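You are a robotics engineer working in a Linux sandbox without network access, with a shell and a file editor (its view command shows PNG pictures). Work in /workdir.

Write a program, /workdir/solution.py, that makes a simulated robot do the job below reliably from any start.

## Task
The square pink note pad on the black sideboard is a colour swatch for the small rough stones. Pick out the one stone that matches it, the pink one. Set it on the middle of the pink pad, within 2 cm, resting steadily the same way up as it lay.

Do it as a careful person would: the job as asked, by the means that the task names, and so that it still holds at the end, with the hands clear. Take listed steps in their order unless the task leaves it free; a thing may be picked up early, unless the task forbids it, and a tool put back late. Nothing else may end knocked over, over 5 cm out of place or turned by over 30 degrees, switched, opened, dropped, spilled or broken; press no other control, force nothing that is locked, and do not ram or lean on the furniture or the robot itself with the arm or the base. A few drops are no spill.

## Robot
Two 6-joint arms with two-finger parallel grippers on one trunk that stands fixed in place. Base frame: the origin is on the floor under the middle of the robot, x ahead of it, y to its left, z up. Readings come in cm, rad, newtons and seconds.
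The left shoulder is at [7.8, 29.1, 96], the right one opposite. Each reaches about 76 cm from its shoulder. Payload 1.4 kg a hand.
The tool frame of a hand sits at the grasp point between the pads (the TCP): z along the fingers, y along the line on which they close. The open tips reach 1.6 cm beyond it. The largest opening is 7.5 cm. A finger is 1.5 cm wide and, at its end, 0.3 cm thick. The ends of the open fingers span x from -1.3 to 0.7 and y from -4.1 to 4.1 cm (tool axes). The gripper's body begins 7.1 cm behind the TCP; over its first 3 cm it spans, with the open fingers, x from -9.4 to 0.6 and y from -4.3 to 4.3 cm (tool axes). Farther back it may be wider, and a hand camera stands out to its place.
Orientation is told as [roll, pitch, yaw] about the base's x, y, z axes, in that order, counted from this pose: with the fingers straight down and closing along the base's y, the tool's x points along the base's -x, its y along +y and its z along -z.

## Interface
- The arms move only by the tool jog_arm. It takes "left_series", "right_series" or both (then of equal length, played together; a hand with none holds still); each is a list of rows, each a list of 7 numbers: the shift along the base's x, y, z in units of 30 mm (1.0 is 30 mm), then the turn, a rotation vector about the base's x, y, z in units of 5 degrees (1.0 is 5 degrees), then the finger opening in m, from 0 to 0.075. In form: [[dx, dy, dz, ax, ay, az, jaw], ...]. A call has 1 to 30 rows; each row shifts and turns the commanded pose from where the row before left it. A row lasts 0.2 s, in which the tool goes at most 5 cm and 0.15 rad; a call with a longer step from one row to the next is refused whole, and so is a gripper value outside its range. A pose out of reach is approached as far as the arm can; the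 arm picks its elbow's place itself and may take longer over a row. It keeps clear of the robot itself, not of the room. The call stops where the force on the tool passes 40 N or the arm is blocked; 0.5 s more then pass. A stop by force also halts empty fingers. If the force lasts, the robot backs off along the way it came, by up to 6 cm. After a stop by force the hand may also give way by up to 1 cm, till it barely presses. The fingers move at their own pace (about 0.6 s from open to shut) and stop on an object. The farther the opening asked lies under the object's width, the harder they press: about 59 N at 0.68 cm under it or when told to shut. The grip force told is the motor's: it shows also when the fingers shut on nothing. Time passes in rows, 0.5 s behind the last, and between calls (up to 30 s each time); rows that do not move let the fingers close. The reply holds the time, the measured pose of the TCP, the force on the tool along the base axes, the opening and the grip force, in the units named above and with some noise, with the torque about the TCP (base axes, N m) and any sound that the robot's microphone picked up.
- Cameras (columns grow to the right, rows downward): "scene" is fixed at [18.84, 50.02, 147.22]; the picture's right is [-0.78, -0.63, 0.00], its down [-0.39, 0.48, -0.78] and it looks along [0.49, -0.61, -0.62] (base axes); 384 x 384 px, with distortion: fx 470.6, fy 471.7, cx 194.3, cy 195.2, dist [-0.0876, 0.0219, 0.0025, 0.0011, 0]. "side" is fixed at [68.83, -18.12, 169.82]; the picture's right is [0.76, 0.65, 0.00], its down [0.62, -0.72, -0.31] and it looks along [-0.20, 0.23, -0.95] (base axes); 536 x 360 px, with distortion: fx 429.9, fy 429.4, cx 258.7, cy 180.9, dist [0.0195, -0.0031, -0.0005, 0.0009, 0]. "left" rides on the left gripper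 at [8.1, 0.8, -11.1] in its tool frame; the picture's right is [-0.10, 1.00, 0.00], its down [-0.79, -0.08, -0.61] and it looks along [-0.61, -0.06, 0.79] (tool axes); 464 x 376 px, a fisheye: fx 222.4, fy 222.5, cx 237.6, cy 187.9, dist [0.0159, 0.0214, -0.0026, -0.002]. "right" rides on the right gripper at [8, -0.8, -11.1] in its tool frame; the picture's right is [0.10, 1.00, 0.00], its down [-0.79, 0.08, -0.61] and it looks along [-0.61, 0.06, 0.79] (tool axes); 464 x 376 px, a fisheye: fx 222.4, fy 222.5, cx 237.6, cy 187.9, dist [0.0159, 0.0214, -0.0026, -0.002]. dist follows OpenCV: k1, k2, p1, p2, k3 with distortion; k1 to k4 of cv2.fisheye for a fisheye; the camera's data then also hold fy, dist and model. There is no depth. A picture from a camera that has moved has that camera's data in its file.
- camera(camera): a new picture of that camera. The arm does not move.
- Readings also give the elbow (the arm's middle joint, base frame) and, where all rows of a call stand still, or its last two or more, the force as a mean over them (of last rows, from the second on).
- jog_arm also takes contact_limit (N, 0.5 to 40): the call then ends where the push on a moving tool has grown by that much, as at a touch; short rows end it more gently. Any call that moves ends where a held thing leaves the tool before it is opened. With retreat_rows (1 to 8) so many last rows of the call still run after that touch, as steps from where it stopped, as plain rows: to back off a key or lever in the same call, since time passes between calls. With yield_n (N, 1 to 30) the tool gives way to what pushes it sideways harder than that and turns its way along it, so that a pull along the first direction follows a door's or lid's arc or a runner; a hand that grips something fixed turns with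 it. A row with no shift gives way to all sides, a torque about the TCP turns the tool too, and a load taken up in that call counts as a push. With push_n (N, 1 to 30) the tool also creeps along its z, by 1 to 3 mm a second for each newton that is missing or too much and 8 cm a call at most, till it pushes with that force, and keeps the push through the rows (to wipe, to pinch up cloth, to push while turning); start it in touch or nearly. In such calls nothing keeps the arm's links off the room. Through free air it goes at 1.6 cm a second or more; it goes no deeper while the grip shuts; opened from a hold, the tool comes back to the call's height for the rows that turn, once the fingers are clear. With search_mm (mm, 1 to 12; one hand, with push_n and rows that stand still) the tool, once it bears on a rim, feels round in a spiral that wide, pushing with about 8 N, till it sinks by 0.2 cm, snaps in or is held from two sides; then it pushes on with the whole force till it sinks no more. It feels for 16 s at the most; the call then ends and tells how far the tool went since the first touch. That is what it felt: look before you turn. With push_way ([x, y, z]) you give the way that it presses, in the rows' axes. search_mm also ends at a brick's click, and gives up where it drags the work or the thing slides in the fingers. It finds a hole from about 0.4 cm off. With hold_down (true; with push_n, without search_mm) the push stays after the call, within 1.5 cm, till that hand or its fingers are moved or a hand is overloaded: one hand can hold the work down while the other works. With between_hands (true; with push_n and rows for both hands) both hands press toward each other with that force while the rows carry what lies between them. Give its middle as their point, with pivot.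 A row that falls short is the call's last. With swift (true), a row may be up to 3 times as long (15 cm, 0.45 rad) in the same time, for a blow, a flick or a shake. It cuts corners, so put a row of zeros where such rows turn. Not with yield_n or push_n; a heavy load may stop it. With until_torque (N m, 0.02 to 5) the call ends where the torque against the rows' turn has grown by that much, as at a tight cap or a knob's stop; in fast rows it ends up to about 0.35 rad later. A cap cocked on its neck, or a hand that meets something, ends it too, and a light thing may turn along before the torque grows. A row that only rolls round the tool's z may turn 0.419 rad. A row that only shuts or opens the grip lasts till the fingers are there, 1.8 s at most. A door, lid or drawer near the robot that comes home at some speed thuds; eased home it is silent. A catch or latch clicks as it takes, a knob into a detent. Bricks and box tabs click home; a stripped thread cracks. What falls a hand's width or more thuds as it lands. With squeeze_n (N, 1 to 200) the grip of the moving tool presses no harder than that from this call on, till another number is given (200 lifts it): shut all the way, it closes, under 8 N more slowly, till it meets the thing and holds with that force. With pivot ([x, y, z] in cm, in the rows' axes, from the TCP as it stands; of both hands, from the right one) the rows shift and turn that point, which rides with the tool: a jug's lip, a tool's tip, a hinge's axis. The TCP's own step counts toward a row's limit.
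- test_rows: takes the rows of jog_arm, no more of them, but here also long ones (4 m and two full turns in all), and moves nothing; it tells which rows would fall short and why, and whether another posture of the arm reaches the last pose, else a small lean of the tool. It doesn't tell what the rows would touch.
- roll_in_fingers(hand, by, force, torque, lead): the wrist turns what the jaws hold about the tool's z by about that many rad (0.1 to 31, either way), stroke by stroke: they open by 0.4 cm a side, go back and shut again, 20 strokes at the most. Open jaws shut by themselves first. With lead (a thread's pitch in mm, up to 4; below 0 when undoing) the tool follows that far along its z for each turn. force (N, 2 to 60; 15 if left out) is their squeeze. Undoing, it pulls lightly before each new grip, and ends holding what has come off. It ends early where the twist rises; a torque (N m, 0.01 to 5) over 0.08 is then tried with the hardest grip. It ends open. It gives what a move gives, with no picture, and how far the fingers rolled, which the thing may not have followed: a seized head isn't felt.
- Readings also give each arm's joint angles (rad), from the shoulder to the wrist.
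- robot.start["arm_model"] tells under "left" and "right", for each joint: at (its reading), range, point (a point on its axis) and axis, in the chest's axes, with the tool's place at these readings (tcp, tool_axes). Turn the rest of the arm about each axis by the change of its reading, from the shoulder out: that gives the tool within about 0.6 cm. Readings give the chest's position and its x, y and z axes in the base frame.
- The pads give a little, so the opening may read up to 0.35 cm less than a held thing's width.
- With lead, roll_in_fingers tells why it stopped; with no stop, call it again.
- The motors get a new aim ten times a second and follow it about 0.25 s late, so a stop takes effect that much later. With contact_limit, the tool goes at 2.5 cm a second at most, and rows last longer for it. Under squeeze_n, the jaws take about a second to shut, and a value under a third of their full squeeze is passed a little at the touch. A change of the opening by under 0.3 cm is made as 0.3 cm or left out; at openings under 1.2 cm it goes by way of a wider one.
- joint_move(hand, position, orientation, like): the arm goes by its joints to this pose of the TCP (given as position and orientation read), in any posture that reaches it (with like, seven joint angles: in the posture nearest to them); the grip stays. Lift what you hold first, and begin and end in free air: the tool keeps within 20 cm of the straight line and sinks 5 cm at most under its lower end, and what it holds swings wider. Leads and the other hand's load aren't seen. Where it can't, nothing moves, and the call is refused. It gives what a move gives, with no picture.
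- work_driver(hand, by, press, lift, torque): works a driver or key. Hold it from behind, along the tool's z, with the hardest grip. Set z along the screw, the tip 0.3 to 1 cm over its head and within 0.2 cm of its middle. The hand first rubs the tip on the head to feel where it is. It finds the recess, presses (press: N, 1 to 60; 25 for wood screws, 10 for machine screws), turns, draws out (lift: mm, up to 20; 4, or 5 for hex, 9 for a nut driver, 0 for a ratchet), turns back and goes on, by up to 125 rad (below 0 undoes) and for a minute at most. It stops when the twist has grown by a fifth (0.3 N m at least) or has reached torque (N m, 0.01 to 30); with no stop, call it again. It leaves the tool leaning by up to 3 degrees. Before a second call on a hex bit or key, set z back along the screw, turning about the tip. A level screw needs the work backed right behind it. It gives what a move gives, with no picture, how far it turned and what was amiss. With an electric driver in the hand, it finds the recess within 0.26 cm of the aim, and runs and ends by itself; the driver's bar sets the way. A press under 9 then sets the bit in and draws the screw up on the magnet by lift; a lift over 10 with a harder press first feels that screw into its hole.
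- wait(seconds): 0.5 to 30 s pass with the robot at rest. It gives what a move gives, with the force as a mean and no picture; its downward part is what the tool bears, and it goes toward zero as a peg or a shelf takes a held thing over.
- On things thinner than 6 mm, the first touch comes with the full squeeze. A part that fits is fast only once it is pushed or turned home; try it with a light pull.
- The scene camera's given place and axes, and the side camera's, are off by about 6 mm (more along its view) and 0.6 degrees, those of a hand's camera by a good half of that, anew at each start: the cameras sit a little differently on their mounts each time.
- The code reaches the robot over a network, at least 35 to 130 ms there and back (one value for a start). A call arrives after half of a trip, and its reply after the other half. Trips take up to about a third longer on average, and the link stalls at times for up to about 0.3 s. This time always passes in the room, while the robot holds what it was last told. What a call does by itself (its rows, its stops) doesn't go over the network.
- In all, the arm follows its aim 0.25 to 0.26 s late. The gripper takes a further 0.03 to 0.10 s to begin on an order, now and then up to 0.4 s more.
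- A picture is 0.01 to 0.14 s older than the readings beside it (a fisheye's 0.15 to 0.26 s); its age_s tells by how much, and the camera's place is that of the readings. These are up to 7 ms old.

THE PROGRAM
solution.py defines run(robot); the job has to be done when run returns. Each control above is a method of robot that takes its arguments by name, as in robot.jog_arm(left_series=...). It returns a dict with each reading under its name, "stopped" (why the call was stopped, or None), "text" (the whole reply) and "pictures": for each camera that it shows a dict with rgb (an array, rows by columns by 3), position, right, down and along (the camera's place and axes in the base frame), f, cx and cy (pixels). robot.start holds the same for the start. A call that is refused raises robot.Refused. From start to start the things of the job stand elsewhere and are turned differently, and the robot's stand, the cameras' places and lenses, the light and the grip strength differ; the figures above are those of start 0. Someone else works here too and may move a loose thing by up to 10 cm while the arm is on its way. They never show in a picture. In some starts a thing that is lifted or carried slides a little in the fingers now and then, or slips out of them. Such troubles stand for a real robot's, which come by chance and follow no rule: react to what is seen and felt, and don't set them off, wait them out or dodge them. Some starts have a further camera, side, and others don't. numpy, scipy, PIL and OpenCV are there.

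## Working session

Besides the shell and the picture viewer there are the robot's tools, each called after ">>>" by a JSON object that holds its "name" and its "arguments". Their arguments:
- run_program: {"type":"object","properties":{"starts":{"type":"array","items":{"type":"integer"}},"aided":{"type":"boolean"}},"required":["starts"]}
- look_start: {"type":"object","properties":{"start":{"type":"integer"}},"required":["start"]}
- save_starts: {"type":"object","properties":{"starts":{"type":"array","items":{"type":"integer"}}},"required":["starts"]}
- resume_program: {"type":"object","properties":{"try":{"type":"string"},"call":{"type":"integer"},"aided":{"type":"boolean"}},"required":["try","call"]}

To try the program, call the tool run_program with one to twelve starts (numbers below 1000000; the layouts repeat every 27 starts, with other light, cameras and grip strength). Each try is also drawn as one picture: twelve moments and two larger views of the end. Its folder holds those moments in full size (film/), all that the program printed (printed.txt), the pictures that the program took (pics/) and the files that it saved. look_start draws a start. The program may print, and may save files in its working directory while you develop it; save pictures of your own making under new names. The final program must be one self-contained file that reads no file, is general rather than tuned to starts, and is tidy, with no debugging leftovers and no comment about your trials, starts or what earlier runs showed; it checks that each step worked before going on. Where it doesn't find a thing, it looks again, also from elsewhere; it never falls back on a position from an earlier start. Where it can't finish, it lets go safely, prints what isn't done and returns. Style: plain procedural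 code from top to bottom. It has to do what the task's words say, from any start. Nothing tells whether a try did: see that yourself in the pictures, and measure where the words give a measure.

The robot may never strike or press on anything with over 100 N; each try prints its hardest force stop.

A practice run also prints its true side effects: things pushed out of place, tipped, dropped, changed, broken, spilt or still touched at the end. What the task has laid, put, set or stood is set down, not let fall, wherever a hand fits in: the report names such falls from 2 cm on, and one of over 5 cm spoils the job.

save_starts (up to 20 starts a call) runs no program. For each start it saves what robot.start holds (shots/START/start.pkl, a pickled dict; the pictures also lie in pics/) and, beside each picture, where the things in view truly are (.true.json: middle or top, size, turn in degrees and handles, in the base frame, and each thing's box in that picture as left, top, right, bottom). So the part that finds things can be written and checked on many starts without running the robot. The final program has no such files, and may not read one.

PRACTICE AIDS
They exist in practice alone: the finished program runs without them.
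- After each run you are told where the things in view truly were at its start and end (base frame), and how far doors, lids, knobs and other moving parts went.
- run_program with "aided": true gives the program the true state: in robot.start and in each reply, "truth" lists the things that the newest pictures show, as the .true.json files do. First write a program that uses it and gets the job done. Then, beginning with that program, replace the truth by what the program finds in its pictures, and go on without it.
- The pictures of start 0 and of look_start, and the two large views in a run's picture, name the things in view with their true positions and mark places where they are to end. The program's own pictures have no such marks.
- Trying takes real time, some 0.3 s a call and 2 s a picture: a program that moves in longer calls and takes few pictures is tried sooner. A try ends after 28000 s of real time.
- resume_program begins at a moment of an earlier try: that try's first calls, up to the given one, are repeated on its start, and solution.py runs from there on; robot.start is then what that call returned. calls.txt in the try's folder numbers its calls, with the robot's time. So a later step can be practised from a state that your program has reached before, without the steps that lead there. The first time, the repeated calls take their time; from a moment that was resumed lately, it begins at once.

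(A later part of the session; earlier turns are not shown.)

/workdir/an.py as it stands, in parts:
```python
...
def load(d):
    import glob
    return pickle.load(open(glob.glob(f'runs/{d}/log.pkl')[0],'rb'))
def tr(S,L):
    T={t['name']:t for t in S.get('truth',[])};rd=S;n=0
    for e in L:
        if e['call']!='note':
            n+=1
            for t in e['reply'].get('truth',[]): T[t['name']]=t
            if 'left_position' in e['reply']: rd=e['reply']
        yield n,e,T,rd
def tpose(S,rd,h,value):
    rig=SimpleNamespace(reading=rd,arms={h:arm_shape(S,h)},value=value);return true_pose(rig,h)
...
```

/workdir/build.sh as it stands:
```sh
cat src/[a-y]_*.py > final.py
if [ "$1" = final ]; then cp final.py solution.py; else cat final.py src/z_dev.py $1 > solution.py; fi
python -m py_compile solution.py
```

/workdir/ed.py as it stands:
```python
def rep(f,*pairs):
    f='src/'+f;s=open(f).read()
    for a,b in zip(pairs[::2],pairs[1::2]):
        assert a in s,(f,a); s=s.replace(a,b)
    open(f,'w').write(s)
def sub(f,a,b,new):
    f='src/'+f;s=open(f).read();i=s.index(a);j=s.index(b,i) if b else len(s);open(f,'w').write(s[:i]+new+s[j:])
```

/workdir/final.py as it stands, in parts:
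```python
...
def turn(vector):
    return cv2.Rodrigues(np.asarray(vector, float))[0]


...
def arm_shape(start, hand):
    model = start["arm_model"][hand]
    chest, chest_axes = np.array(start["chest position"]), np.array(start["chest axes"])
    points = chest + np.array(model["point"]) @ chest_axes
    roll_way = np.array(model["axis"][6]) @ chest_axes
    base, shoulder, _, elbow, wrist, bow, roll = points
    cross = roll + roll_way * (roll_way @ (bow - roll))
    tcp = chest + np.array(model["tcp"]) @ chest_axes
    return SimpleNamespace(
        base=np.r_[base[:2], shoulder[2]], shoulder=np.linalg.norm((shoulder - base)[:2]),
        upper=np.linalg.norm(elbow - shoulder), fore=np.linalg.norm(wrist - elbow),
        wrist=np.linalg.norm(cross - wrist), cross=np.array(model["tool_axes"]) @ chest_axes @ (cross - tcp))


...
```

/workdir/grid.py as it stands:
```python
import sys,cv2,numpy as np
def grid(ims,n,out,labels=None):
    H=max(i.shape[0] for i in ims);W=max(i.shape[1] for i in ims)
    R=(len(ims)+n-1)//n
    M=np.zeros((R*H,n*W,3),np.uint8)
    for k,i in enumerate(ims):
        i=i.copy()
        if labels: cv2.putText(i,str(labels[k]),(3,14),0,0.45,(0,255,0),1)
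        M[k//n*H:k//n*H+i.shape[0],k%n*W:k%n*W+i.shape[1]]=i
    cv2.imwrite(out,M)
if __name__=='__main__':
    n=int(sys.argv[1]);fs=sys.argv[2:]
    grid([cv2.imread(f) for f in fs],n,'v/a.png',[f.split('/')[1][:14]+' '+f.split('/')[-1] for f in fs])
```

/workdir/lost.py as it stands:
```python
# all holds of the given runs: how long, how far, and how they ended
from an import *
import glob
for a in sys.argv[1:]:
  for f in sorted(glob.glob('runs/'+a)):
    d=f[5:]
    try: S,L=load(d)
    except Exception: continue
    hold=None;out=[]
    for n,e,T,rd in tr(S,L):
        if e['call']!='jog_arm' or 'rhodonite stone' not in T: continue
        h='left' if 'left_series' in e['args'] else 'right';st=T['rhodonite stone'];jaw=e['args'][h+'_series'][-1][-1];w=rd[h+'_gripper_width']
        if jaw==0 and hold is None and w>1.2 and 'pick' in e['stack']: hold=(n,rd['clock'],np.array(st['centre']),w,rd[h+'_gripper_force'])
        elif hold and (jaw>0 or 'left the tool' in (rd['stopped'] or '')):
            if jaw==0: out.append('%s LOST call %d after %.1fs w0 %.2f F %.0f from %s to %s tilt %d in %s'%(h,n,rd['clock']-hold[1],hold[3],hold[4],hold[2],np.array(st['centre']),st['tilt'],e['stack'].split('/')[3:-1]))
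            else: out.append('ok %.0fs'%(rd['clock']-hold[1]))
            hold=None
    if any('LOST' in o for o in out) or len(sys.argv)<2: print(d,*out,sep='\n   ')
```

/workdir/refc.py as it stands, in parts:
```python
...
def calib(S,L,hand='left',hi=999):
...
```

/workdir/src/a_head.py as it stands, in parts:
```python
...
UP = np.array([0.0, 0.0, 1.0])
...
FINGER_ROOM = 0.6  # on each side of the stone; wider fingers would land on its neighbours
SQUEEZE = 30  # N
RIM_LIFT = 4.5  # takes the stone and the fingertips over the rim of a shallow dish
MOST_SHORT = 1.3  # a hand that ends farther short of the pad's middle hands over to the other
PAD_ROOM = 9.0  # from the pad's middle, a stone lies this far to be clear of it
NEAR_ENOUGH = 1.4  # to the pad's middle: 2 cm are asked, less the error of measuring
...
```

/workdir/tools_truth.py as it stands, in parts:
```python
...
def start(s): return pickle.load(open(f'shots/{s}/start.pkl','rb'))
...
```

```bash
cd /workdir && python lost.py '020*' | cut -c1-200; python an.py 020_start19 j | grep -E "set_jaw|deliver|put_back" | cut -c1-170 | sed 's/transfer\///' | head -60
```

```text
020_start19
   left LOST call 24 after 6.5s w0 2.77 F 26 from [66.5 16.0 83.6] to [63.3  8.3 83.6] tilt 117 in ['settle', 'move']
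   left LOST call 64 after 1.9s w0 1.89 F 27 from [63.6  8.2 84.1] to [65.4  8.7 83.7] tilt 122 in ['rise', 'settle', 'move']
   left LOST call 113 after 2.1s w0 2.66 F 27 from [64.9  8.7 83.6] to [66.3  9.8 83.5] tilt 169 in ['rise', 'settle', 'move']
   ok 46s
   ok 29s
020_start35
   left LOST call 27 after 6.3s w0 2.83 F 29 from [51.5 15.9 83.6] to [55.6 12.1 83.5] tilt 0 in ['settle', 'move']
   ok 35s
21 l pick/set_jaw [66.2 15.2 83.8] t51 w 2.77 lag [ 0.0  0.1 -0.0] st [66.5, 16.0, 83.6] 2  
22 l deliver/rise/settle [66.6 15.1 87.5] t54 w 2.77 lag [ 0.5 -0.0  1.7] st [66.9, 15.9, 87.4] 4  
23 l deliver/rise/settle [67.0 15.0 88.4] t55 w 2.77 lag [ 0.3 -0.0  1.4] st [67.2, 15.8, 88.2] 4  
24 l deliver/settle [64.4  1.4 88.1] t53 w 0.0 lag [-1.6 -9.6 -0.8] st [63.3, 8.3, 83.6] 117 stopped in row 11 (left hand): the held thing left the tool; 
25 l let_go/set_jaw [64.4  1.5 88.0] t53 w 4.0 lag [-0.0 -0.0  0.0] st [63.3, 8.3, 83.6] 117  
63 l pick/set_jaw [64.2  7.5 84.6] t44 w 1.89 lag [-0.4  0.3 -0.5] st [63.6, 8.2, 84.1] 91  
64 l deliver/rise/settle [64.9  7.2 89.1] t49 w 0.0 lag [ 0.1 -0.0  1.0] st [65.4, 8.7, 83.7] 122 stopped in row 5 (left hand): the held thing left the tool;  
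65 l let_go/set_jaw [64.7  7.1 88.9] t48 w 4.0 lag [0.2 0.1 0.1] st [65.4, 8.7, 83.7] 122  
112 l pick/set_jaw [65.0  7.7 84.0] t38 w 2.66 lag [ 0.0  0.3 -0.1] st [64.9, 8.7, 83.6] 117  
113 l deliver/rise/settle [65.3  7.5 88.0] t41 w 0.78 lag [ 0.6 -0.1  1.5] st [66.3, 9.8, 83.5] 169 stopped in row 5 (left hand): the held thing left the tool;  
114 l let_go/set_jaw [65.2  7.6 87.5] t41 w 4.0 lag [ 0.1 -0.1  0.5] st [66.3, 9.8, 83.5] 169  
138 l pick/set_jaw [67.2  9.0 84.2] t42 w 2.96 lag [-0.2  0.1  0.2] st [66.4, 9.9, 83.5] 170  
139 l deliver/rise/settle [67.5  8.8 87.8] t46 w 2.96 lag [ 0.4 -0.1  1.8] st [66.7, 9.8, 87.1] 172  
140 l deliver/rise/settle [67.8  8.7 88.6] t46 w 2.96 lag [ 0.2  0.1 -0.1] st [67.1, 9.7, 87.9] 172  
141 l deliver/settle [64.0 -6.4 87.8] t52 w 2.96 lag [-0.2 -0.2 -0.0] st [63.9, -5.3, 86.9] 173  
142 l deliver/settle [63.8 -6.5 87.4] t52 w 2.96 lag [ 0.1 -0.3  1.1] st [63.6, -5.4, 86.5] 173  
143 l deliver/settle [63.9 -6.8 89.5] t52 w 2.96 lag [ 0.0 -0.2 -0.0] st [64.2, -5.9, 88.7] 173  
144 l deliver/settle [63.9 -6.8 89.2] t52 w 2.96 lag [ 0.3 -0.2  1.6] st [64.1, -5.8, 88.0] 173  
146 l deliver/touch_down/settle [65.2 -0.9 85.8] t47 w 2.96 lag [ 0.6  3.2 -1.9] st [64.7, -0.5, 85.0] 174  
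147 l deliver/touch_down [65.3 -0.9 85.8] t47 w 2.96 lag [ 0.4  3.3 -2.4] st [64.8, -0.5, 85.0] 175  
148 l deliver/touch_down [65.2 -1.4 85.8] t47 w 2.96 lag [ 0.1  0.4 -0.0] st [65.0, -0.6, 84.9] 175  
149 l put_back/rise/settle [65.3 -1.5 87.4] t48 w 2.96 lag [ 0.4 -0.1  2.3] st [65.0, -0.6, 86.3] 175  
150 l put_back/rise/settle [65.6 -1.6 88.8] t49 w 2.96 lag [0.2 0.1 0.0] st [65.6, -0.9, 87.8] 175  
151 l put_back [67.6  8.5 88.0] t46 w 2.96 lag [0.4 0.2 1.6] st [66.7, 9.3, 87.3] 172  
152 l put_back/touch_down/settle [67.2  8.6 85.4] t43 w 2.96 lag [ 0.2  0.3 -0.2] st [66.4, 9.4, 84.8] 171  
153 l put_back/touch_down/settle [67.4  8.7 85.8] t43 w 2.96 lag [0.2 0.5 0.1] st [66.7, 9.4, 85.1] 170  
154 l put_back/touch_down/settle [67.5  8.9 86.1] t43 w 2.96 lag [0.3 0.4 0.1] st [66.8, 9.7, 85.3] 170  
155 l put_back/touch_down [67.5  8.9 85.8] t43 w 2.96 lag [ 0.2  0.4 -0.1] st [66.8, 9.7, 85.0] 170  
156 l put_back/touch_down [67.4  9.0 85.5] t43 w 2.96 lag [ 0.2  0.4 -0.2] st [66.7, 9.7, 84.7] 170  
157 l put_back/touch_down [67.3  9.0 84.8] t42 w 2.96 lag [0.3 0.4 0.0] st [66.6, 9.8, 84.0] 169  
158 l put_back/touch_down [67.3  9.1 84.4] t42 w 2.96 lag [ 0.2  0.4 -0.1] st [66.6, 9.8, 83.6] 169  
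159 l put_back/touch_down [67.3  9.1 84.3] t42 w 2.96 lag [ 0.0  0.3 -0.4] st [66.6, 9.9, 83.5] 169  
160 l put_back/touch_down [67.4  9.1 84.3] t42 w 2.96 lag [-0.1  0.4 -0.8] st [66.7, 9.9, 83.5] 169  
161 l put_back/touch_down [67.7  9.0 84.2] t43 w 2.96 lag [-0.5  0.5 -1.2] st [67.1, 9.7, 83.5] 170  
162 l put_back/touch_down [67.7  9.0 84.2] t42 w 2.96 lag [-0.6  0.5 -1.7] st [67.1, 9.7, 83.5] 170  
163 l put_back/touch_down [67.7  9.0 84.2] t42 w 2.96 lag [-0.7  0.6 -2.1] st [67.1, 9.7, 83.5] 170  
164 l put_back/touch_down [67.8  8.8 84.3] t43 w 2.96 lag [-0.1  0.2 -0.1] st [67.3, 9.7, 83.5] 170  
165 l let_go/set_jaw [67.8  8.8 84.1] t43 w 4.48 lag [-0.1  0.2  0.1] st [67.3, 9.7, 83.5] 170  
193 l pick/set_jaw [67.6  9.2 83.9] t44 w 2.96 lag [ 0.1  0.1 -0.1] st [67.2, 9.8, 83.5] 171  
194 l deliver/rise/settle [68.0  9.0 87.4] t47 w 2.96 lag [ 0.4 -0.1  1.9] st [67.6, 9.8, 87.1] 173  
195 l deliver/rise/settle [68.3  8.9 88.4] t47 w 2.96 lag [ 0.1  0.1 -0.2] st [68.0, 9.6, 88.1] 173  
196 l deliver/settle [63.6 -7.2 87.4] t52 w 2.96 lag [-0.1 -0.2 -0.1] st [63.9, -6.5, 86.9] 173  
197 l deliver/settle [63.6 -7.5 88.3] t52 w 2.96 lag [-0.1 -0.2 -0.2] st [64.1, -6.9, 87.6] 173  
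199 l deliver/touch_down/settle [ 62.0 -11.8  84.9] t55 w 2.96 lag [-0.0 -0.3 -0.0] st [62.2, -11.3, 84.5] 172  
200 l deliver/touch_down/settle [ 62.2 -12.1  85.7] t56 w 2.96 lag [-0.1 -0.2  0.0] st [62.5, -11.6, 85.2] 172  
201 l deliver/touch_down [ 62.0 -12.1  85.1] t55 w 2.96 lag [-0.0 -0.2  0.1] st [62.4, -11.6, 84.6] 172  
202 l deliver/touch_down [ 62.0 -12.1  84.7] t55 w 2.96 lag [-0.0 -0.2  0.1] st [62.3, -11.6, 84.2] 172  
203 l deliver/touch_down [ 61.9 -12.0  84.6] t55 w 2.96 lag [-0.1 -0.2 -0.2] st [62.2, -11.5, 84.1] 173  
204 l deliver/touch_down [ 62.0 -12.2  84.5] t55 w 2.96 lag [-0.2  0.0 -0.6] st [62.3, -11.7, 84.1] 172  
205 l deliver/touch_down [ 62.1 -12.3  84.5] t55 w 2.96 lag [-0.4  0.2 -1.1] st [62.5, -11.8, 84.1] 172  
206 l deliver/touch_down [ 62.4 -12.4  84.5] t56 w 2.96 lag [-0.8  0.4 -1.4] st [62.8, -12.0, 84.1] 172  
207 l deliver/touch_down [ 62.4 -12.5  84.5] t56 w 2.96 lag [-0.8  0.5 -1.9] st [62.8, -12.0, 84.1] 172  
208 l deliver/touch_down [ 62.4 -12.5  84.5] t56 w 2.96 lag [-0.9  0.5 -2.3] st [62.8, -12.0, 84.1] 172  
209 l deliver/touch_down [ 62.6 -12.7  84.5] t57 w 2.96 lag [-0.3  0.2 -0.0] st [63.0, -12.2, 84.1] 172  
210 l let_go/set_jaw [ 62.6 -12.6  84.3] t57 w 4.48 lag [-0.2  0.2  0.1] st [63.2, -12.3, 84.0] 169  
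```

```bash
cd /workdir && python an.py 020_start35 j | grep -E "set_jaw|deliver/(rise|settle)|put_back" | cut -c1-170 | sed 's/transfer\///' | head -12; python refc.py '020_start19' '020_start35' '020_start27' '020_start26'| cut -c1-200
```

```text
24 l pick/set_jaw [51.5 16.2 84.0] t52 w 2.83 lag [-0.0  0.1 -0.1] st [51.5, 15.9, 83.6] 3  
25 l deliver/rise/settle [52.1 15.9 88.2] t57 w 2.83 lag [ 0.4 -0.1  1.1] st [52.1, 15.7, 87.8] 6  
26 l deliver/rise/settle [52.3 16.0 88.6] t57 w 2.83 lag [ 0.5 -0.1  1.1] st [52.3, 15.6, 88.2] 6  
27 l deliver/settle [50.8  6.3 88.1] t54 w 0.0 lag [ -2.4 -17.5  -0.4] st [55.6, 12.1, 83.5] 0 stopped in row 9 (left hand): the held thing left the tool;  
28 l let_go/set_jaw [50.9  6.3 88.0] t54 w 4.0 lag [-0.0 -0.0  0.0] st [55.6, 12.1, 83.5] 0  
50 l pick/set_jaw [56.2 12.2 84.0] t51 w 2.77 lag [-0.2  0.0 -0.1] st [55.5, 11.8, 83.5] 1  
51 l deliver/rise/settle [56.9 12.0 88.2] t56 w 2.77 lag [ 0.2 -0.1  1.0] st [56.2, 11.5, 87.8] 4  
52 l deliver/settle [ 48.8 -11.4  87.7] t49 w 2.77 lag [ 0.0 -0.4 -0.1] st [48.1, -11.8, 86.9] 3  
53 l deliver/settle [ 49.0 -11.8  88.4] t49 w 2.77 lag [-0.1 -0.3 -0.2] st [48.3, -12.2, 87.6] 3  
72 l let_go/set_jaw [ 49.1 -12.0  84.8] t51 w 4.28 lag [-0.2 -0.0 -0.1] st [48.3, -12.6, 84.0] 0  
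020_start19 misfit 352/69 [-0.71  0.08 -0.84 -3.12 -0.24 -0.85] [-0.05 -0.46 -0.87]
   20 stone tilt 52 tcp-thing ref [ 0.66 -0.49  0.75] est [-0.13 -0.34  0.78] w 2.77 stone moved [ 0.12 -0.07  0.10] tilt 0 2
   43 stone tilt 53 tcp-thing ref [1.11 0.09 2.09] est [ 0.12 -0.08  1.94] w 3.92 stone moved [0.00 0.00 0.00] tilt 117 117
   62 stone tilt 44 tcp-thing ref [0.88 0.10 1.36] est [-0.20 -0.08  1.13] w 1.89 stone moved [0.32 0.01 0.50] tilt 117 91
   88 stone tilt 45 tcp-thing ref [ 1.05 -0.50  2.42] est [ 0.06 -0.46  1.85] w 3.81 stone moved [0.00 0.00 0.00] tilt 117 117
   111 stone tilt 38 tcp-thing ref [ 0.47 -0.56  1.35] est [-0.05 -0.55  0.97] w 2.66 stone moved [-0.06 -0.13  0.00] tilt 117 117
   137 stone tilt 43 tcp-thing ref [ 1.25 -0.13  1.67] est [ 0.57 -0.10  1.11] w 2.96 stone moved [0.06 0.13 0.00] tilt 169 170
   148 pad tilt 48 tcp-thing ref [-1.73 11.30  3.68] est [-2.59 11.37  3.75] w 2.96 stone moved [0.00 0.00 1.40] tilt 175 175
   164 pad tilt 44 tcp-thing ref [-0.79 21.94  2.12] est [-1.60 22.12  2.21] w 4.48 stone moved [0.00 0.00 0.00] tilt 170 170
   192 stone tilt 45 tcp-thing ref [ 0.79 -0.14  1.32] est [ 0.28 -0.13  0.79] w 2.96 stone moved [-0.13  0.06  0.00] tilt 170 171
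   209 pad tilt 58 tcp-thing ref [1.22 0.13 2.47] est [ 0.70 -0.07  2.26] w 4.48 stone moved [ 0.22  0.04 -0.10] tilt 172 169
020_start35 misfit 37/16 [-0.71 -0.33  0.67 -3.79 -0.72 -1.10] [ 0.06  0.10 -0.73]
   23 stone tilt 51 tcp-thing ref [ 0.23 -0.36  0.26] est [ 0.07 -0.05  0.43] w 2.83 stone moved [ 0.16 -0.16  0.10] tilt 0 3
   49 stone tilt 51 tcp-thing ref [ 0.38 -0.20  0.30] est [ 0.05 -0.01  0.44] w 2.77 stone moved [ 0.01 -0.32  0.00] tilt 0 1
   71 pad tilt 50 tcp-thing ref [0.85 0.08 1.55] est [0.45 0.05 1.59] w 4.28 stone moved [0.00 0.00 0.00] tilt 1 0
020_start27 misfit 29/8 [ 0.07  2.52 -3.95  3.45 -0.34 -0.36] [ 0.02  0.25 -0.21]
   19 stone tilt 53 tcp-thing ref [ 0.35 -0.18  0.85] est [ 0.10 -0.36  1.42] w 2.76 stone moved [-0.22  0.05  0.00] tilt 0 1
   35 pad tilt 65 tcp-thing ref [ 0.22 -0.14  2.66] est [0.12 0.07 2.80] w 4.26 stone moved [ 0.06 -0.08 -0.30] tilt 12 0
020_start26 misfit 15/8 [ 0.55  1.56 -1.52  1.20  0.92  2.84] [0.03 0.00 0.49]
   22 stone tilt 51 tcp-thing ref [-0.75 -0.12  0.40] est [-0.14 -0.24  0.27] w 2.83 stone moved [-0.01 -0.32  0.00] tilt 0 2
   39 pad tilt 60 tcp-thing ref [-0.49 -0.18  1.44] est [-0.09 -0.02  1.43] w 4.3 stone moved [ 0.08  0.07 -0.20] tilt 6 0
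```

```bash
cd /workdir && python - <<'E'
from ed import *
rep('a_head.py','SQUEEZE = 30','SQUEEZE = 12','MOST_SHORT = 1.3','MOST_SHORT = 2.0','PAD_ROOM = 9.0','PAD_ROOM = 7.5')
import pickle
S=pickle.load(open('shots/0/start.pkl','rb'))
for h in('left','right'):
    m=S['arm_model'][h];print(h,m['range'],m['at'])
exec(open('final.py').read())
print(arm_shape(S,'right'))
E
sh build.sh
```

```text
left [[-2.58309, 3.01942], [-1.53589, 2.05949], [0.0, 0.0], [0.03491, 3.05433], [-1.53589, 1.53589], [0.03491, 3.10669], [-2.05949, 2.05949]] [0.48747, 0.17907, 0.0, 1.49575, 1.46154, 1.56224, 0.48328]
right [[-2.58309, 3.01942], [-1.53589, 2.05949], [0.0, 0.0], [0.03491, 3.05433], [-1.53589, 1.53589], [0.03491, 3.10669], [-2.05949, 2.05949]] [0.72484, 0.21014, 0.0, 1.45944, 1.46712, 1.57464, 0.72152]
namespace(base=array([  5.994 , -29.9912,  96.    ]), shoulder=np.float64(2.004719471835398), upper=np.float64(26.4001761587281), fore=np.float64(25.22205830105838), wrist=np.float64(7.398537887306992), cross=array([-4.40012384e+00, -1.55891026e-03, -1.66353195e+01]))
```

>>> {"name": "run_program", "arguments": {"starts": [28,29,30,32,33,34,37,38,39,40,42,43], "aided": true}}

```text
start 28: the program ran to its end; ended at 78 s after 46 calls; force stops 0; side effects: none; picture: runs/021_start28/film.png
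truly, at the start (base frame, cm): rhodonite stone middle [66.4, 11.1, 83.5], turned -144.0 degrees; sticky notes middle [60.0, -12.9, 82.5], turned 85.0 degrees; coral piece middle [63.4, 26.3, 86.8], turned -90.0 degrees
truly, at the end (base frame, cm): rhodonite stone middle [59.7, -13.2, 84.0], turned -173.0 degrees; sticky notes middle [60.6, -13.4, 82.5], turned 85.0 degrees; malachite stone middle [59.5, -35.0, 82.9], turned -90.0 degrees; coral piece middle [63.4, 26.3, 86.8], turned -90.0 degrees; table flag middle [66.5, -40.7, 105.5], turned 40.0 degrees; pyrite cluster middle [62.9, -47.5, 83.9], turned -90.0 degrees
truly, parts that move: black sideboard top drawer slides from 0 (shut) to 280 (open) mm: 0 at the start, 0 to 0 on the way, 0 at the end
pick left 50 w4.4 early 0.3; short 0.0 lean 52; early 0.1; off 1.0

start 29: the program ran to its end; ended at 82 s after 48 calls; force stops 0; side effects: none; picture: runs/021_start29/film.png
truly, at the start (base frame, cm): rhodonite stone middle [66.4, 11.1, 83.5], turned -144.0 degrees; sticky notes middle [61.9, -13.7, 82.5], turned -160.0 degrees; malachite stone middle [59.5, -35.0, 82.9], turned -90.0 degrees; coral piece middle [63.4, 26.3, 86.8], turned -90.0 degrees; quartz stone middle [64.7, 6.1, 83.5], turned -72.0 degrees
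truly, at the end (base frame, cm): rhodonite stone middle [61.5, -13.9, 84.0], turned -173.0 degrees; sticky notes middle [61.9, -13.7, 82.5], turned -160.0 degrees; malachite stone middle [59.5, -35.0, 82.9], turned -90.0 degrees; coral piece middle [63.4, 26.3, 86.8], turned -90.0 degrees; table flag middle [66.5, -40.7, 105.5], turned 40.0 degrees; pyrite cluster middle [62.8, -47.5, 83.9], turned -90.0 degrees
truly, parts that move: black sideboard top drawer slides from 0 (shut) to 280 (open) mm: 0 at the start, 0 to 0 on the way, 0 at the end
pick left 50 w4.3 early 0.2; short 0.0 lean 58; early 0.2; off 0.5

start 30: the program ran to its end; ended at 82 s after 46 calls; force stops 0; side effects: none; picture: runs/021_start30/film.png
truly, at the start (base frame, cm): rhodonite stone middle [66.4, 16.1, 83.5], turned -144.0 degrees; sticky notes middle [60.2, -9.5, 82.5], turned 42.0 degrees; coral piece middle [63.4, 31.3, 86.8], turned -90.0 degrees
truly, at the end (base frame, cm): rhodonite stone middle [60.3, -9.5, 84.0], turned -172.0 degrees; sticky notes middle [60.2, -9.5, 82.5], turned 42.0 degrees; malachite stone middle [59.5, -30.0, 82.9], turned -90.0 degrees; coral piece middle [63.4, 31.3, 86.8], turned -90.0 degrees; table flag middle [66.5, -35.7, 105.5], turned 40.0 degrees; pyrite cluster middle [62.8, -42.5, 83.9], turned -90.0 degrees; small pot middle [60.5, -53.0, 85.1], turned -90.0 degrees
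truly, parts that move: black sideboard top drawer slides from 0 (shut) to 280 (open) mm: 0 at the start, 0 to 0 on the way, 0 at the end
pick left 50 w4.2 early -0.3; short 0.0 lean 50; early -0.3; off 0.3

start 32: the program ran to its end; ended at 84 s after 50 calls; force stops 0; side effects: none; picture: runs/021_start32/film.png
truly, at the start (base frame, cm): rhodonite stone middle [66.4, 6.1, 83.5], turned -144.0 degrees; sticky notes middle [61.9, -14.6, 82.5], turned 2.0 degrees; quartz stone middle [64.7, 1.1, 83.5], turned -72.0 degrees
truly, at the end (base frame, cm): rhodonite stone middle [62.0, -14.5, 84.0], turned -174.0 degrees; sticky notes middle [61.9, -14.6, 82.5], turned 2.0 degrees; malachite stone middle [59.5, -40.0, 82.9], turned -90.0 degrees; coral piece middle [63.4, 21.3, 86.8], turned -90.0 degrees; table flag middle [66.5, -45.7, 105.5], turned 40.0 degrees
truly, parts that move: black sideboard top drawer slides from 0 (shut) to 280 (open) mm: 0 at the start, 0 to 0 on the way, 0 at the end
pick left 50 w4.4 early 0.4; short 0.0 lean 59; early 0.4; off 0.2

start 33: the program ran to its end; ended at 89 s after 52 calls; force stops 0; side effects: none; picture: runs/021_start33/film.png
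truly, at the start (base frame, cm): rhodonite stone middle [66.4, 6.1, 83.5], turned -144.0 degrees; sticky notes middle [59.9, -17.1, 82.5], turned -36.0 degrees; quartz stone middle [64.7, 1.1, 83.5], turned -72.0 degrees; malachite stone middle [59.5, -40.0, 82.9], turned -90.0 degrees; quartz stone middle [69.0, -2.0, 83.7], turned 0.0 degrees; coral piece middle [63.4, 21.3, 86.8], turned -90.0 degrees
truly, at the end (base frame, cm): rhodonite stone middle [60.5, -16.7, 84.0], turned 179.0 degrees; sticky notes middle [59.9, -17.1, 82.5], turned -36.0 degrees; malachite stone middle [59.5, -40.0, 82.9], turned -90.0 degrees; coral piece middle [63.4, 21.3, 86.8], turned -90.0 degrees; table flag middle [66.5, -45.7, 105.5], turned 40.0 degrees
truly, parts that move: black sideboard top drawer slides from 0 (shut) to 280 (open) mm: 0 at the start, 0 to 0 on the way, 0 at the end
pick left 50 w4.5 early 0.1; short 0.0 lean 59; early 0.1; off 0.8

start 34: the program ran to its end; ended at 82 s after 44 calls; force stops 0; side effects: none; picture: runs/021_start34/film.png
truly, at the start (base frame, cm): rhodonite stone middle [66.4, 16.1, 83.5], turned -144.0 degrees; sticky notes middle [61.3, -17.1, 82.5], turned -83.0 degrees; malachite stone middle [59.5, -30.0, 82.9], turned -90.0 degrees; quartz stone middle [64.7, 11.1, 83.5], turned -72.0 degrees; coral piece middle [63.4, 31.3, 86.8], turned -90.0 degrees; table flag middle [66.5, -35.7, 105.5], turned 40.0 degrees; stone dish middle [69.0, 12.5, 83.9], turned -90.0 degrees; quartz stone middle [69.0, 8.0, 83.7], turned 0.0 degrees
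truly, at the end (base frame, cm): rhodonite stone middle [61.7, -16.9, 84.0], turned -177.0 degrees; sticky notes middle [61.3, -17.1, 82.5], turned -83.0 degrees; malachite stone middle [59.5, -30.0, 82.9], turned -90.0 degrees; coral piece middle [63.4, 31.3, 86.8], turned -90.0 degrees; table flag middle [66.5, -35.7, 105.5], turned 40.0 degrees; pyrite cluster middle [62.8, -42.5, 83.9], turned -90.0 degrees; small pot middle [60.5, -53.0, 85.1], turned -90.0 degrees
truly, parts that move: salt lamp switch turns from 0 (shut) to 50 (open) degrees: 50 at the start, 50 to 50 on the way, 50 at the end; black sideboard top drawer slides from 0 (shut) to 280 (open) mm: 0 at the start, 0 to 0 on the way, 0 at the end
pick left 50 w4.2 early -0.0; short 0.0 lean 62; early -0.1; off 0.6

start 37: the program ran to its end; ended at 79 s after 45 calls; force stops 0; side effects: none; picture: runs/021_start37/film.png
truly, at the start (base frame, cm): rhodonite stone middle [66.4, 16.1, 83.5], turned -144.0 degrees; sticky notes middle [59.3, -15.8, 82.5], turned -18.0 degrees; quartz stone middle [64.7, 11.1, 83.5], turned -72.0 degrees; coral piece middle [63.4, 31.3, 86.8], turned -90.0 degrees; malachite stone middle [59.5, -30.0, 82.9], turned -90.0 degrees; stone dish middle [69.0, 12.5, 83.9], turned -90.0 degrees; quartz stone middle [69.0, 8.0, 83.7], turned 0.0 degrees
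truly, at the end (base frame, cm): rhodonite stone middle [59.7, -15.7, 84.0], turned -177.0 degrees; sticky notes middle [59.3, -15.8, 82.5], turned -18.0 degrees; malachite stone middle [59.5, -30.0, 82.9], turned -90.0 degrees; coral piece middle [63.4, 31.3, 86.8], turned -90.0 degrees; table flag middle [66.5, -35.7, 105.5], turned 40.0 degrees; pyrite cluster middle [62.8, -42.5, 83.9], turned -90.0 degrees; small pot middle [60.5, -53.0, 85.1], turned -90.0 degrees
truly, parts that move: salt lamp switch turns from 0 (shut) to 50 (open) degrees: 50 at the start, 50 to 50 on the way, 50 at the end; black sideboard top drawer slides from 0 (shut) to 280 (open) mm: 0 at the start, 0 to 0 on the way, 0 at the end
pick left 50 w4.3 early 0.1; short 0.0 lean 56; early 0.1; off 0.2

start 38: the program ran to its end; ended at 75 s after 42 calls; force stops 0; side effects: none; picture: runs/021_start38/film.png
truly, at the start (base frame, cm): rhodonite stone middle [66.4, 6.1, 83.5], turned -144.0 degrees; sticky notes middle [62.3, -17.0, 82.5], turned -145.0 degrees; quartz stone middle [64.7, 1.1, 83.5], turned -72.0 degrees; malachite stone middle [59.5, -40.0, 82.9], turned -90.0 degrees; coral piece middle [63.4, 21.3, 86.8], turned -90.0 degrees
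truly, at the end (base frame, cm): rhodonite stone middle [62.0, -16.7, 84.0], turned -177.0 degrees; sticky notes middle [62.3, -17.0, 82.5], turned -145.0 degrees; malachite stone middle [59.5, -40.0, 82.9], turned -90.0 degrees; coral piece middle [63.4, 21.3, 86.8], turned -90.0 degrees; table flag middle [66.5, -45.7, 105.5], turned 40.0 degrees
truly, parts that move: black sideboard top drawer slides from 0 (shut) to 280 (open) mm: 0 at the start, 0 to 0 on the way, 0 at the end
pick left 50 w4.4 early 0.4; short 0.5 lean 63; early 0.4; off 0.8

start 39: the program ran to its end; ended at 79 s after 47 calls; force stops 0; side effects: none; picture: runs/021_start39/film.png
truly, at the start (base frame, cm): rhodonite stone middle [66.4, 16.1, 83.5], turned -144.0 degrees; sticky notes middle [62.6, -12.0, 82.5], turned 59.0 degrees; quartz stone middle [64.7, 11.1, 83.5], turned -72.0 degrees; coral piece middle [63.4, 31.3, 86.8], turned -90.0 degrees; malachite stone middle [59.5, -30.0, 82.9], turned -90.0 degrees; stone dish middle [69.0, 12.5, 83.9], turned -90.0 degrees; quartz stone middle [69.0, 8.0, 83.7], turned 0.0 degrees
truly, at the end (base frame, cm): rhodonite stone middle [63.0, -12.1, 84.0], turned -173.0 degrees; sticky notes middle [62.6, -12.0, 82.5], turned 59.0 degrees; malachite stone middle [59.5, -30.0, 82.9], turned -90.0 degrees; coral piece middle [63.4, 31.3, 86.8], turned -90.0 degrees; table flag middle [66.5, -35.7, 105.5], turned 40.0 degrees; pyrite cluster middle [62.8, -42.5, 83.9], turned -90.0 degrees; small pot middle [60.5, -53.0, 85.1], turned -90.0 degrees
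truly, parts that move: salt lamp switch turns from 0 (shut) to 50 (open) degrees: 50 at the start, 50 to 50 on the way, 50 at the end; black sideboard top drawer slides from 0 (shut) to 280 (open) mm: 0 at the start, 0 to 0 on the way, 0 at the end
pick left 50 w4.3 early 0.0; short 0.0 lean 55; early -0.1; off 0.2

start 40: the program ran to its end; ended at 270 s after 155 calls; force stops 0; side effects: rhodonite tipped; picture: runs/021_start40/film.png
truly, at the start (base frame, cm): rhodonite stone middle [66.4, 11.1, 83.5], turned -144.0 degrees; sticky notes middle [59.4, -13.8, 82.5], turned 173.0 degrees; malachite stone middle [59.5, -35.0, 82.9], turned -90.0 degrees; coral piece middle [63.4, 26.3, 86.8], turned -90.0 degrees; quartz stone middle [64.7, 6.1, 83.5], turned -72.0 degrees
truly, at the end (base frame, cm): rhodonite stone middle [59.6, -13.4, 84.0], turned -35.0 degrees; sticky notes middle [59.4, -13.9, 82.5], turned 173.0 degrees; malachite stone middle [59.5, -35.0, 82.9], turned -90.0 degrees; coral piece middle [63.4, 26.3, 86.8], turned -90.0 degrees; table flag middle [66.5, -40.7, 105.5], turned 40.0 degrees; pyrite cluster middle [62.8, -47.5, 83.9], turned -90.0 degrees
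truly, parts that move: black sideboard top drawer slides from 0 (shut) to 280 (open) mm: 0 at the start, 0 to 0 on the way, 0 at the end
pick left 50 w4.5 early 0.1; LOST 43.7; off 22.7
pick left 51 w4.4 early 1.5; NO GRIP None 4.47
off 22.4
pick left 51 w4.4 early 1.3; NO GRIP None 4.47
off 22.5
pick left 50 w4.3 early 1.1; NO GRIP None 0.0
off 22.4
pick left 50 w4.2 early 1.1; NO GRIP None 0.09
off 22.1
pick left 45 w4.1 early -0.3; short 0.0 lean 50; early -0.1; off 0.5

start 42: the program ran to its end; ended at 88 s after 50 calls; force stops 0; side effects: none; picture: runs/021_start42/film.png
truly, at the start (base frame, cm): rhodonite stone middle [66.4, 16.1, 83.5], turned -144.0 degrees; sticky notes middle [60.9, -6.0, 82.5], turned 88.0 degrees; malachite stone middle [59.5, -30.0, 82.9], turned -90.0 degrees; coral piece middle [63.4, 31.3, 86.8], turned -90.0 degrees
truly, at the end (base frame, cm): rhodonite stone middle [60.3, -6.7, 84.0], turned -171.0 degrees; sticky notes middle [60.9, -6.1, 82.5], turned 88.0 degrees; malachite stone middle [59.5, -30.0, 82.9], turned -90.0 degrees; coral piece middle [63.4, 31.3, 86.8], turned -90.0 degrees; table flag middle [66.5, -35.7, 105.5], turned 40.0 degrees; pyrite cluster middle [62.9, -42.5, 83.9], turned -90.0 degrees; small pot middle [60.5, -53.0, 85.1], turned -90.0 degrees
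truly, parts that move: black sideboard top drawer slides from 0 (shut) to 280 (open) mm: 0 at the start, 0 to 0 on the way, 0 at the end
pick left 50 w4.2 early -0.3; short 0.0 lean 50; early -0.6; off 0.9

start 43: the program ran to its end; ended at 76 s after 46 calls; force stops 0; side effects: none; picture: runs/021_start43/film.png
truly, at the start (base frame, cm): rhodonite stone middle [61.4, 16.1, 83.5], turned -144.0 degrees; sticky notes middle [55.6, -6.3, 82.5], turned 87.0 degrees; quartz stone middle [59.7, 11.1, 83.5], turned -72.0 degrees; coral piece middle [58.4, 31.3, 86.8], turned -90.0 degrees; stone dish middle [64.0, 12.5, 83.9], turned -90.0 degrees; quartz stone middle [64.0, 8.0, 83.7], turned 0.0 degrees; malachite stone middle [54.5, -30.0, 82.9], turned -90.0 degrees; obsidian stone middle [66.6, 16.1, 83.6], turned 144.0 degrees; agate stone middle [68.3, 11.1, 83.4], turned 72.0 degrees
truly, at the end (base frame, cm): rhodonite stone middle [55.5, -6.1, 84.0], turned -171.0 degrees; sticky notes middle [55.6, -6.3, 82.5], turned 87.0 degrees; coral piece middle [58.4, 31.3, 86.8], turned -90.0 degrees; malachite stone middle [54.5, -30.0, 82.9], turned -90.0 degrees; table flag middle [61.5, -35.7, 105.5], turned 40.0 degrees; pyrite cluster middle [57.9, -42.5, 83.9], turned -90.0 degrees; small pot middle [55.5, -53.0, 85.1], turned -90.0 degrees; quartz stone middle [59.7, 11.1, 83.5], turned -72.0 degrees; table flag middle [63.5, -51.2, 105.5], turned 40.0 degrees; stone dish middle [64.0, 12.5, 83.9], turned -90.0 degrees
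truly, parts that move: salt lamp switch turns from 0 (shut) to 50 (open) degrees: 50 at the start, 50 to 50 on the way, 50 at the end; black sideboard top drawer slides from 0 (shut) to 280 (open) mm: 0 at the start, 0 to 0 on the way, 0 at the end
pick left 50 w4.3 early 0.5; short 0.0 lean 50; early 0.4; off 0.1
```

```bash
cd /workdir && python lost.py '021*' | cut -c1-200; python an.py 021_start40 j | grep -E "set_jaw|deliver/(rise|settle)|put_back" | cut -c1-170 | sed 's/transfer\///' | head -14; python - <<'E'
from an import *
S,L=load('021_start40')
for n,e,T,rd in tr(S,L):
    if n in(26,) and e['call']!='note':
        for k in T:
            if 'stone' in k: print(T[k])
for n,e,T,rd in tr(S,L):
    if e['call']=='jog_arm' and 'left the tool' in (rd['stopped'] or ''): print(rd['text'])
E
```

```text
021_start40
   left LOST call 25 after 6.0s w0 2.70 F 14 from [66.3 11.2 83.5] to [70.6  5.4 83.5] tilt 172 in ['settle', 'move']
   ok 33s
22 l pick/set_jaw [66.4 10.8 83.4] t52 w 2.7 lag [-0.2  0.2 -0.2] st [66.3, 11.2, 83.5] 2  
23 l deliver/rise/settle [66.9 10.7 87.1] t56 w 2.7 lag [ 0.3 -0.1  1.7] st [66.8, 11.1, 87.1] 3  
24 l deliver/rise/settle [67.1 10.6 87.8] t56 w 2.7 lag [ 0.3 -0.1  1.6] st [67.0, 11.0, 87.9] 3  
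25 l deliver/settle [63.3 -1.1 87.6] t54 w 0.95 lag [ -3.9 -12.5  -0.7] st [70.6, 5.4, 83.5] 172 stopped in row 10 (left hand): the held thing left the tool; 
26 l let_go/set_jaw [63.3 -1.0 87.7] t54 w 3.96 lag [-0.0 -0.1 -0.0] st [70.6, 5.4, 83.5] 172  
83 l pick/set_jaw [70.2  5.6 84.8] t53 w 0.0 lag [-0.1  0.1 -0.3] st [70.5, 5.6, 83.6] 164  
84 l let_go/set_jaw [70.2  5.7 84.8] t53 w 4.0 lag [-0.1  0.1 -0.3] st [70.3, 5.6, 83.5] 172  
103 l pick/set_jaw [69.9  5.8 84.2] t53 w 0.09 lag [ 0.1 -0.0  0.3] st [69.1, 5.9, 83.6] 155  
104 l let_go/set_jaw [69.9  5.8 84.1] t53 w 4.0 lag [ 0.1 -0.0  0.4] st [68.5, 6.1, 83.5] 169  
127 l pick/set_jaw [67.9  6.5 83.3] t46 w 2.98 lag [ 0.1  0.1 -0.2] st [68.5, 6.4, 83.6] 170  
128 l deliver/rise/settle [68.3  6.2 87.2] t49 w 2.98 lag [0.4 0.0 1.6] st [68.9, 6.3, 87.4] 168  
129 l deliver/rise/settle [68.7  6.2 88.4] t50 w 2.98 lag [ 0.1  0.1 -1.1] st [69.3, 6.1, 88.8] 166  
130 l deliver/rise/settle [68.6  6.2 87.9] t50 w 2.98 lag [ 0.0  0.1 -1.0] st [69.2, 6.2, 88.2] 167  
131 l deliver/settle [ 58.9 -13.4  87.4] t52 w 2.98 lag [-0.0 -0.2 -0.6] st [59.8, -13.2, 87.5] 164  
{'name': 'rhodonite stone', 'centre': [70.6, 5.4, 83.5], 'size': [3.6, 3.1, 2.0], 'yaw': -5.0, 'tilt': 172, 'foot_top_z': [82.1, 84.8]}
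{'name': 'malachite stone', 'centre': [59.5, -35.0, 82.9], 'size': [3.5, 2.7, 1.9], 'yaw': -90.0, 'tilt': 0, 'foot_top_z': [82.0, 83.9]}
{'name': 'quartz stone', 'centre': [64.5, 6.0, 83.5], 'size': [3.6, 3.3, 2.1], 'yaw': -72.0, 'tilt': 0, 'foot_top_z': [82.5, 84.6]}
{'name': 'stone dish', 'centre': [69.0, 7.5, 83.9], 'size': [23.6, 23.0, 3.8], 'yaw': -90.0, 'tilt': 0, 'foot_top_z': [82.0, 85.8]}
{'name': 'obsidian stone', 'centre': [71.6, 11.1, 83.6], 'size': [3.6, 3.3, 2.2], 'yaw': 144.0, 'tilt': 0, 'foot_top_z': [82.5, 84.7]}
{'name': 'agate stone', 'centre': [73.5, 6.2, 83.4], 'size': [3.6, 3.2, 1.8], 'yaw': 67.0, 'tilt': 0, 'foot_top_z': [82.5, 84.3]}
clock: 43.7
left_position: [63.61, -1.0, 89.1]
left_orientation: [-0.114, -0.984, -0.377]
left_force: [0.1, 1.3, -1.5]
left_ft_torque: [-0.06, -0.1, -0.03]
left_gripper_width: 0.95
left_gripper_force: 0.1
left_joint angles: [0.483, 0.932, 0.0, 1.11, 0.112, 1.546, 0.059]
left_elbow: [26.51, 19.22, 111.69]
right_position: [26.43, -29.74, 101.69]
right_orientation: [0.0, 0.014, 0.0]
right_force: [2.0, 0.9, 1.1]
right_ft_torque: [-0.03, -0.06, -0.06]
right_gripper_width: 7.5
right_gripper_force: 0.0
right_joint angles: [0.009, -0.07, 0.0, 1.749, 1.477, 1.569, 0.01]
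right_elbow: [6.2, -29.99, 122.3]
left joints allow a turn about the tool's z of: [2.094, -1.92]
chest position: [-0.01, -0.0, 95.99]
chest axes: [[1.0, 0.0, 0.0], [0.0, 1.0, 0.0], [0.0, 0.0, 1.0]]
stopped in row 10 (left hand): the held thing left the tool; the commanded pose is now the measured one
```

```bash
cd /workdir && python - <<'E'
from an import *
from grid import grid
ims=[]
for d,cs in (('021_start40',(5,7)),('021_start40',(28,))):
    S,L=load(d)
    E=[(n,e) for n,e,T,rd in tr(S,L) if e['call']=='camera']
    print([n for n,e in E][:14])
for d,i in (('021_start39',0),('021_start40',5)):
    S,L=load(d);E=[(n,e) for n,e,T,rd in tr(S,L) if e['call']=='camera']
    im=E[i][1]['reply']['pictures']['left']['rgb'];im=(255*(im/255.)**.6).astype(np.uint8)
    ims.append(cv2.resize(im[::-1,::-1,::-1][150:376,80:400],None,fx=1.7,fy=1.7,interpolation=cv2.INTER_CUBIC))
cv2.imwrite('v/a.png',np.hstack(ims))
E
```

```text
[3, 5, 7, 9, 11, 30, 32, 34, 36, 38, 48, 50, 52, 54]
[3, 5, 7, 9, 11, 30, 32, 34, 36, 38, 48, 50, 52, 54]
```

View /workdir/v/a.png

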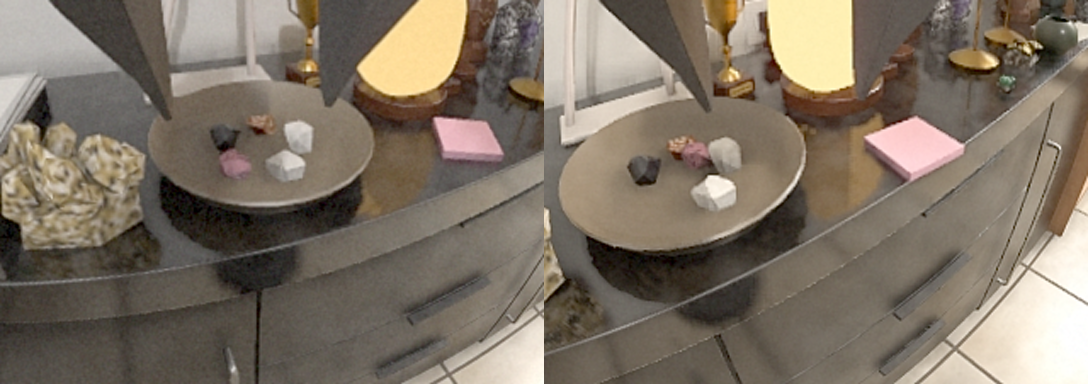

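```bash
cd /workdir && cat > slide.py <<'E'
from an import *
from refc import calib
import glob
np.set_printoptions(precision=2)
for a in sys.argv[1:]:
  for f in sorted(glob.glob('runs/'+a)):
    d=f[5:];S,L=load(d);E=[(n,e,dict(T),rd) for n,e,T,rd in tr(S,L) if e['call']=='jog_arm']
    i=next((i for i,(n,e,T,rd) in enumerate(E) if 'pick/set_jaw' in e['stack']),None)
    if i is None: continue
    v,m,k=calib(S,L,hi=E[i][0]+8)
    H=[]
    for n,e,T,rd in E[i:]:
        if rd['left_gripper_width']<1.5 or e['args'].get('left_series',[[1]])[-1][-1]>0: break
        p,R=tpose(S,rd,'left',v);st=T['rhodonite stone'];H.append((np.array(st['centre'])-p,R,rd['left_gripper_width'],st['tilt'],np.degrees(np.arccos(-R[2,2])),rd['left_gripper_force']))
    lost='left the tool' in (rd['stopped'] or '')
    o,R=H[0][:2];Z=turn(UP*np.arctan2(R[1,2],R[0,2]))
    print(d,'LOST' if lost else '    ','stone-tcp',(o@Z)[[0,2]],'tool',(o@R)[[0,2]],'w %.2f..%.2f'%(H[0][2],H[-1][2]),'F %.0f'%H[0][5],'drift',((H[-1][0]@H[-1][1])-(o@R))[[0,2]],'dtilt %.0f'%(H[-1][3]-abs(H[-1][4]-H[0][4])))
E
python slide.py '018*' '019*' '020*' '021*' 2>&1 | cut -c1-150
```

```text
018_start0      stone-tcp [-0.34 -0.05] tool [ 0.25 -0.24] w 2.72..2.69 F 16 drift [0.59 0.03] dtilt -9
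Traceback (most recent call last):
  File "/workdir/slide.py", line 16, in <module>
    o,R=H[0][:2];Z=turn(UP*np.arctan2(R[1,2],R[0,2]))
        ~^^^
IndexError: list index out of range
```

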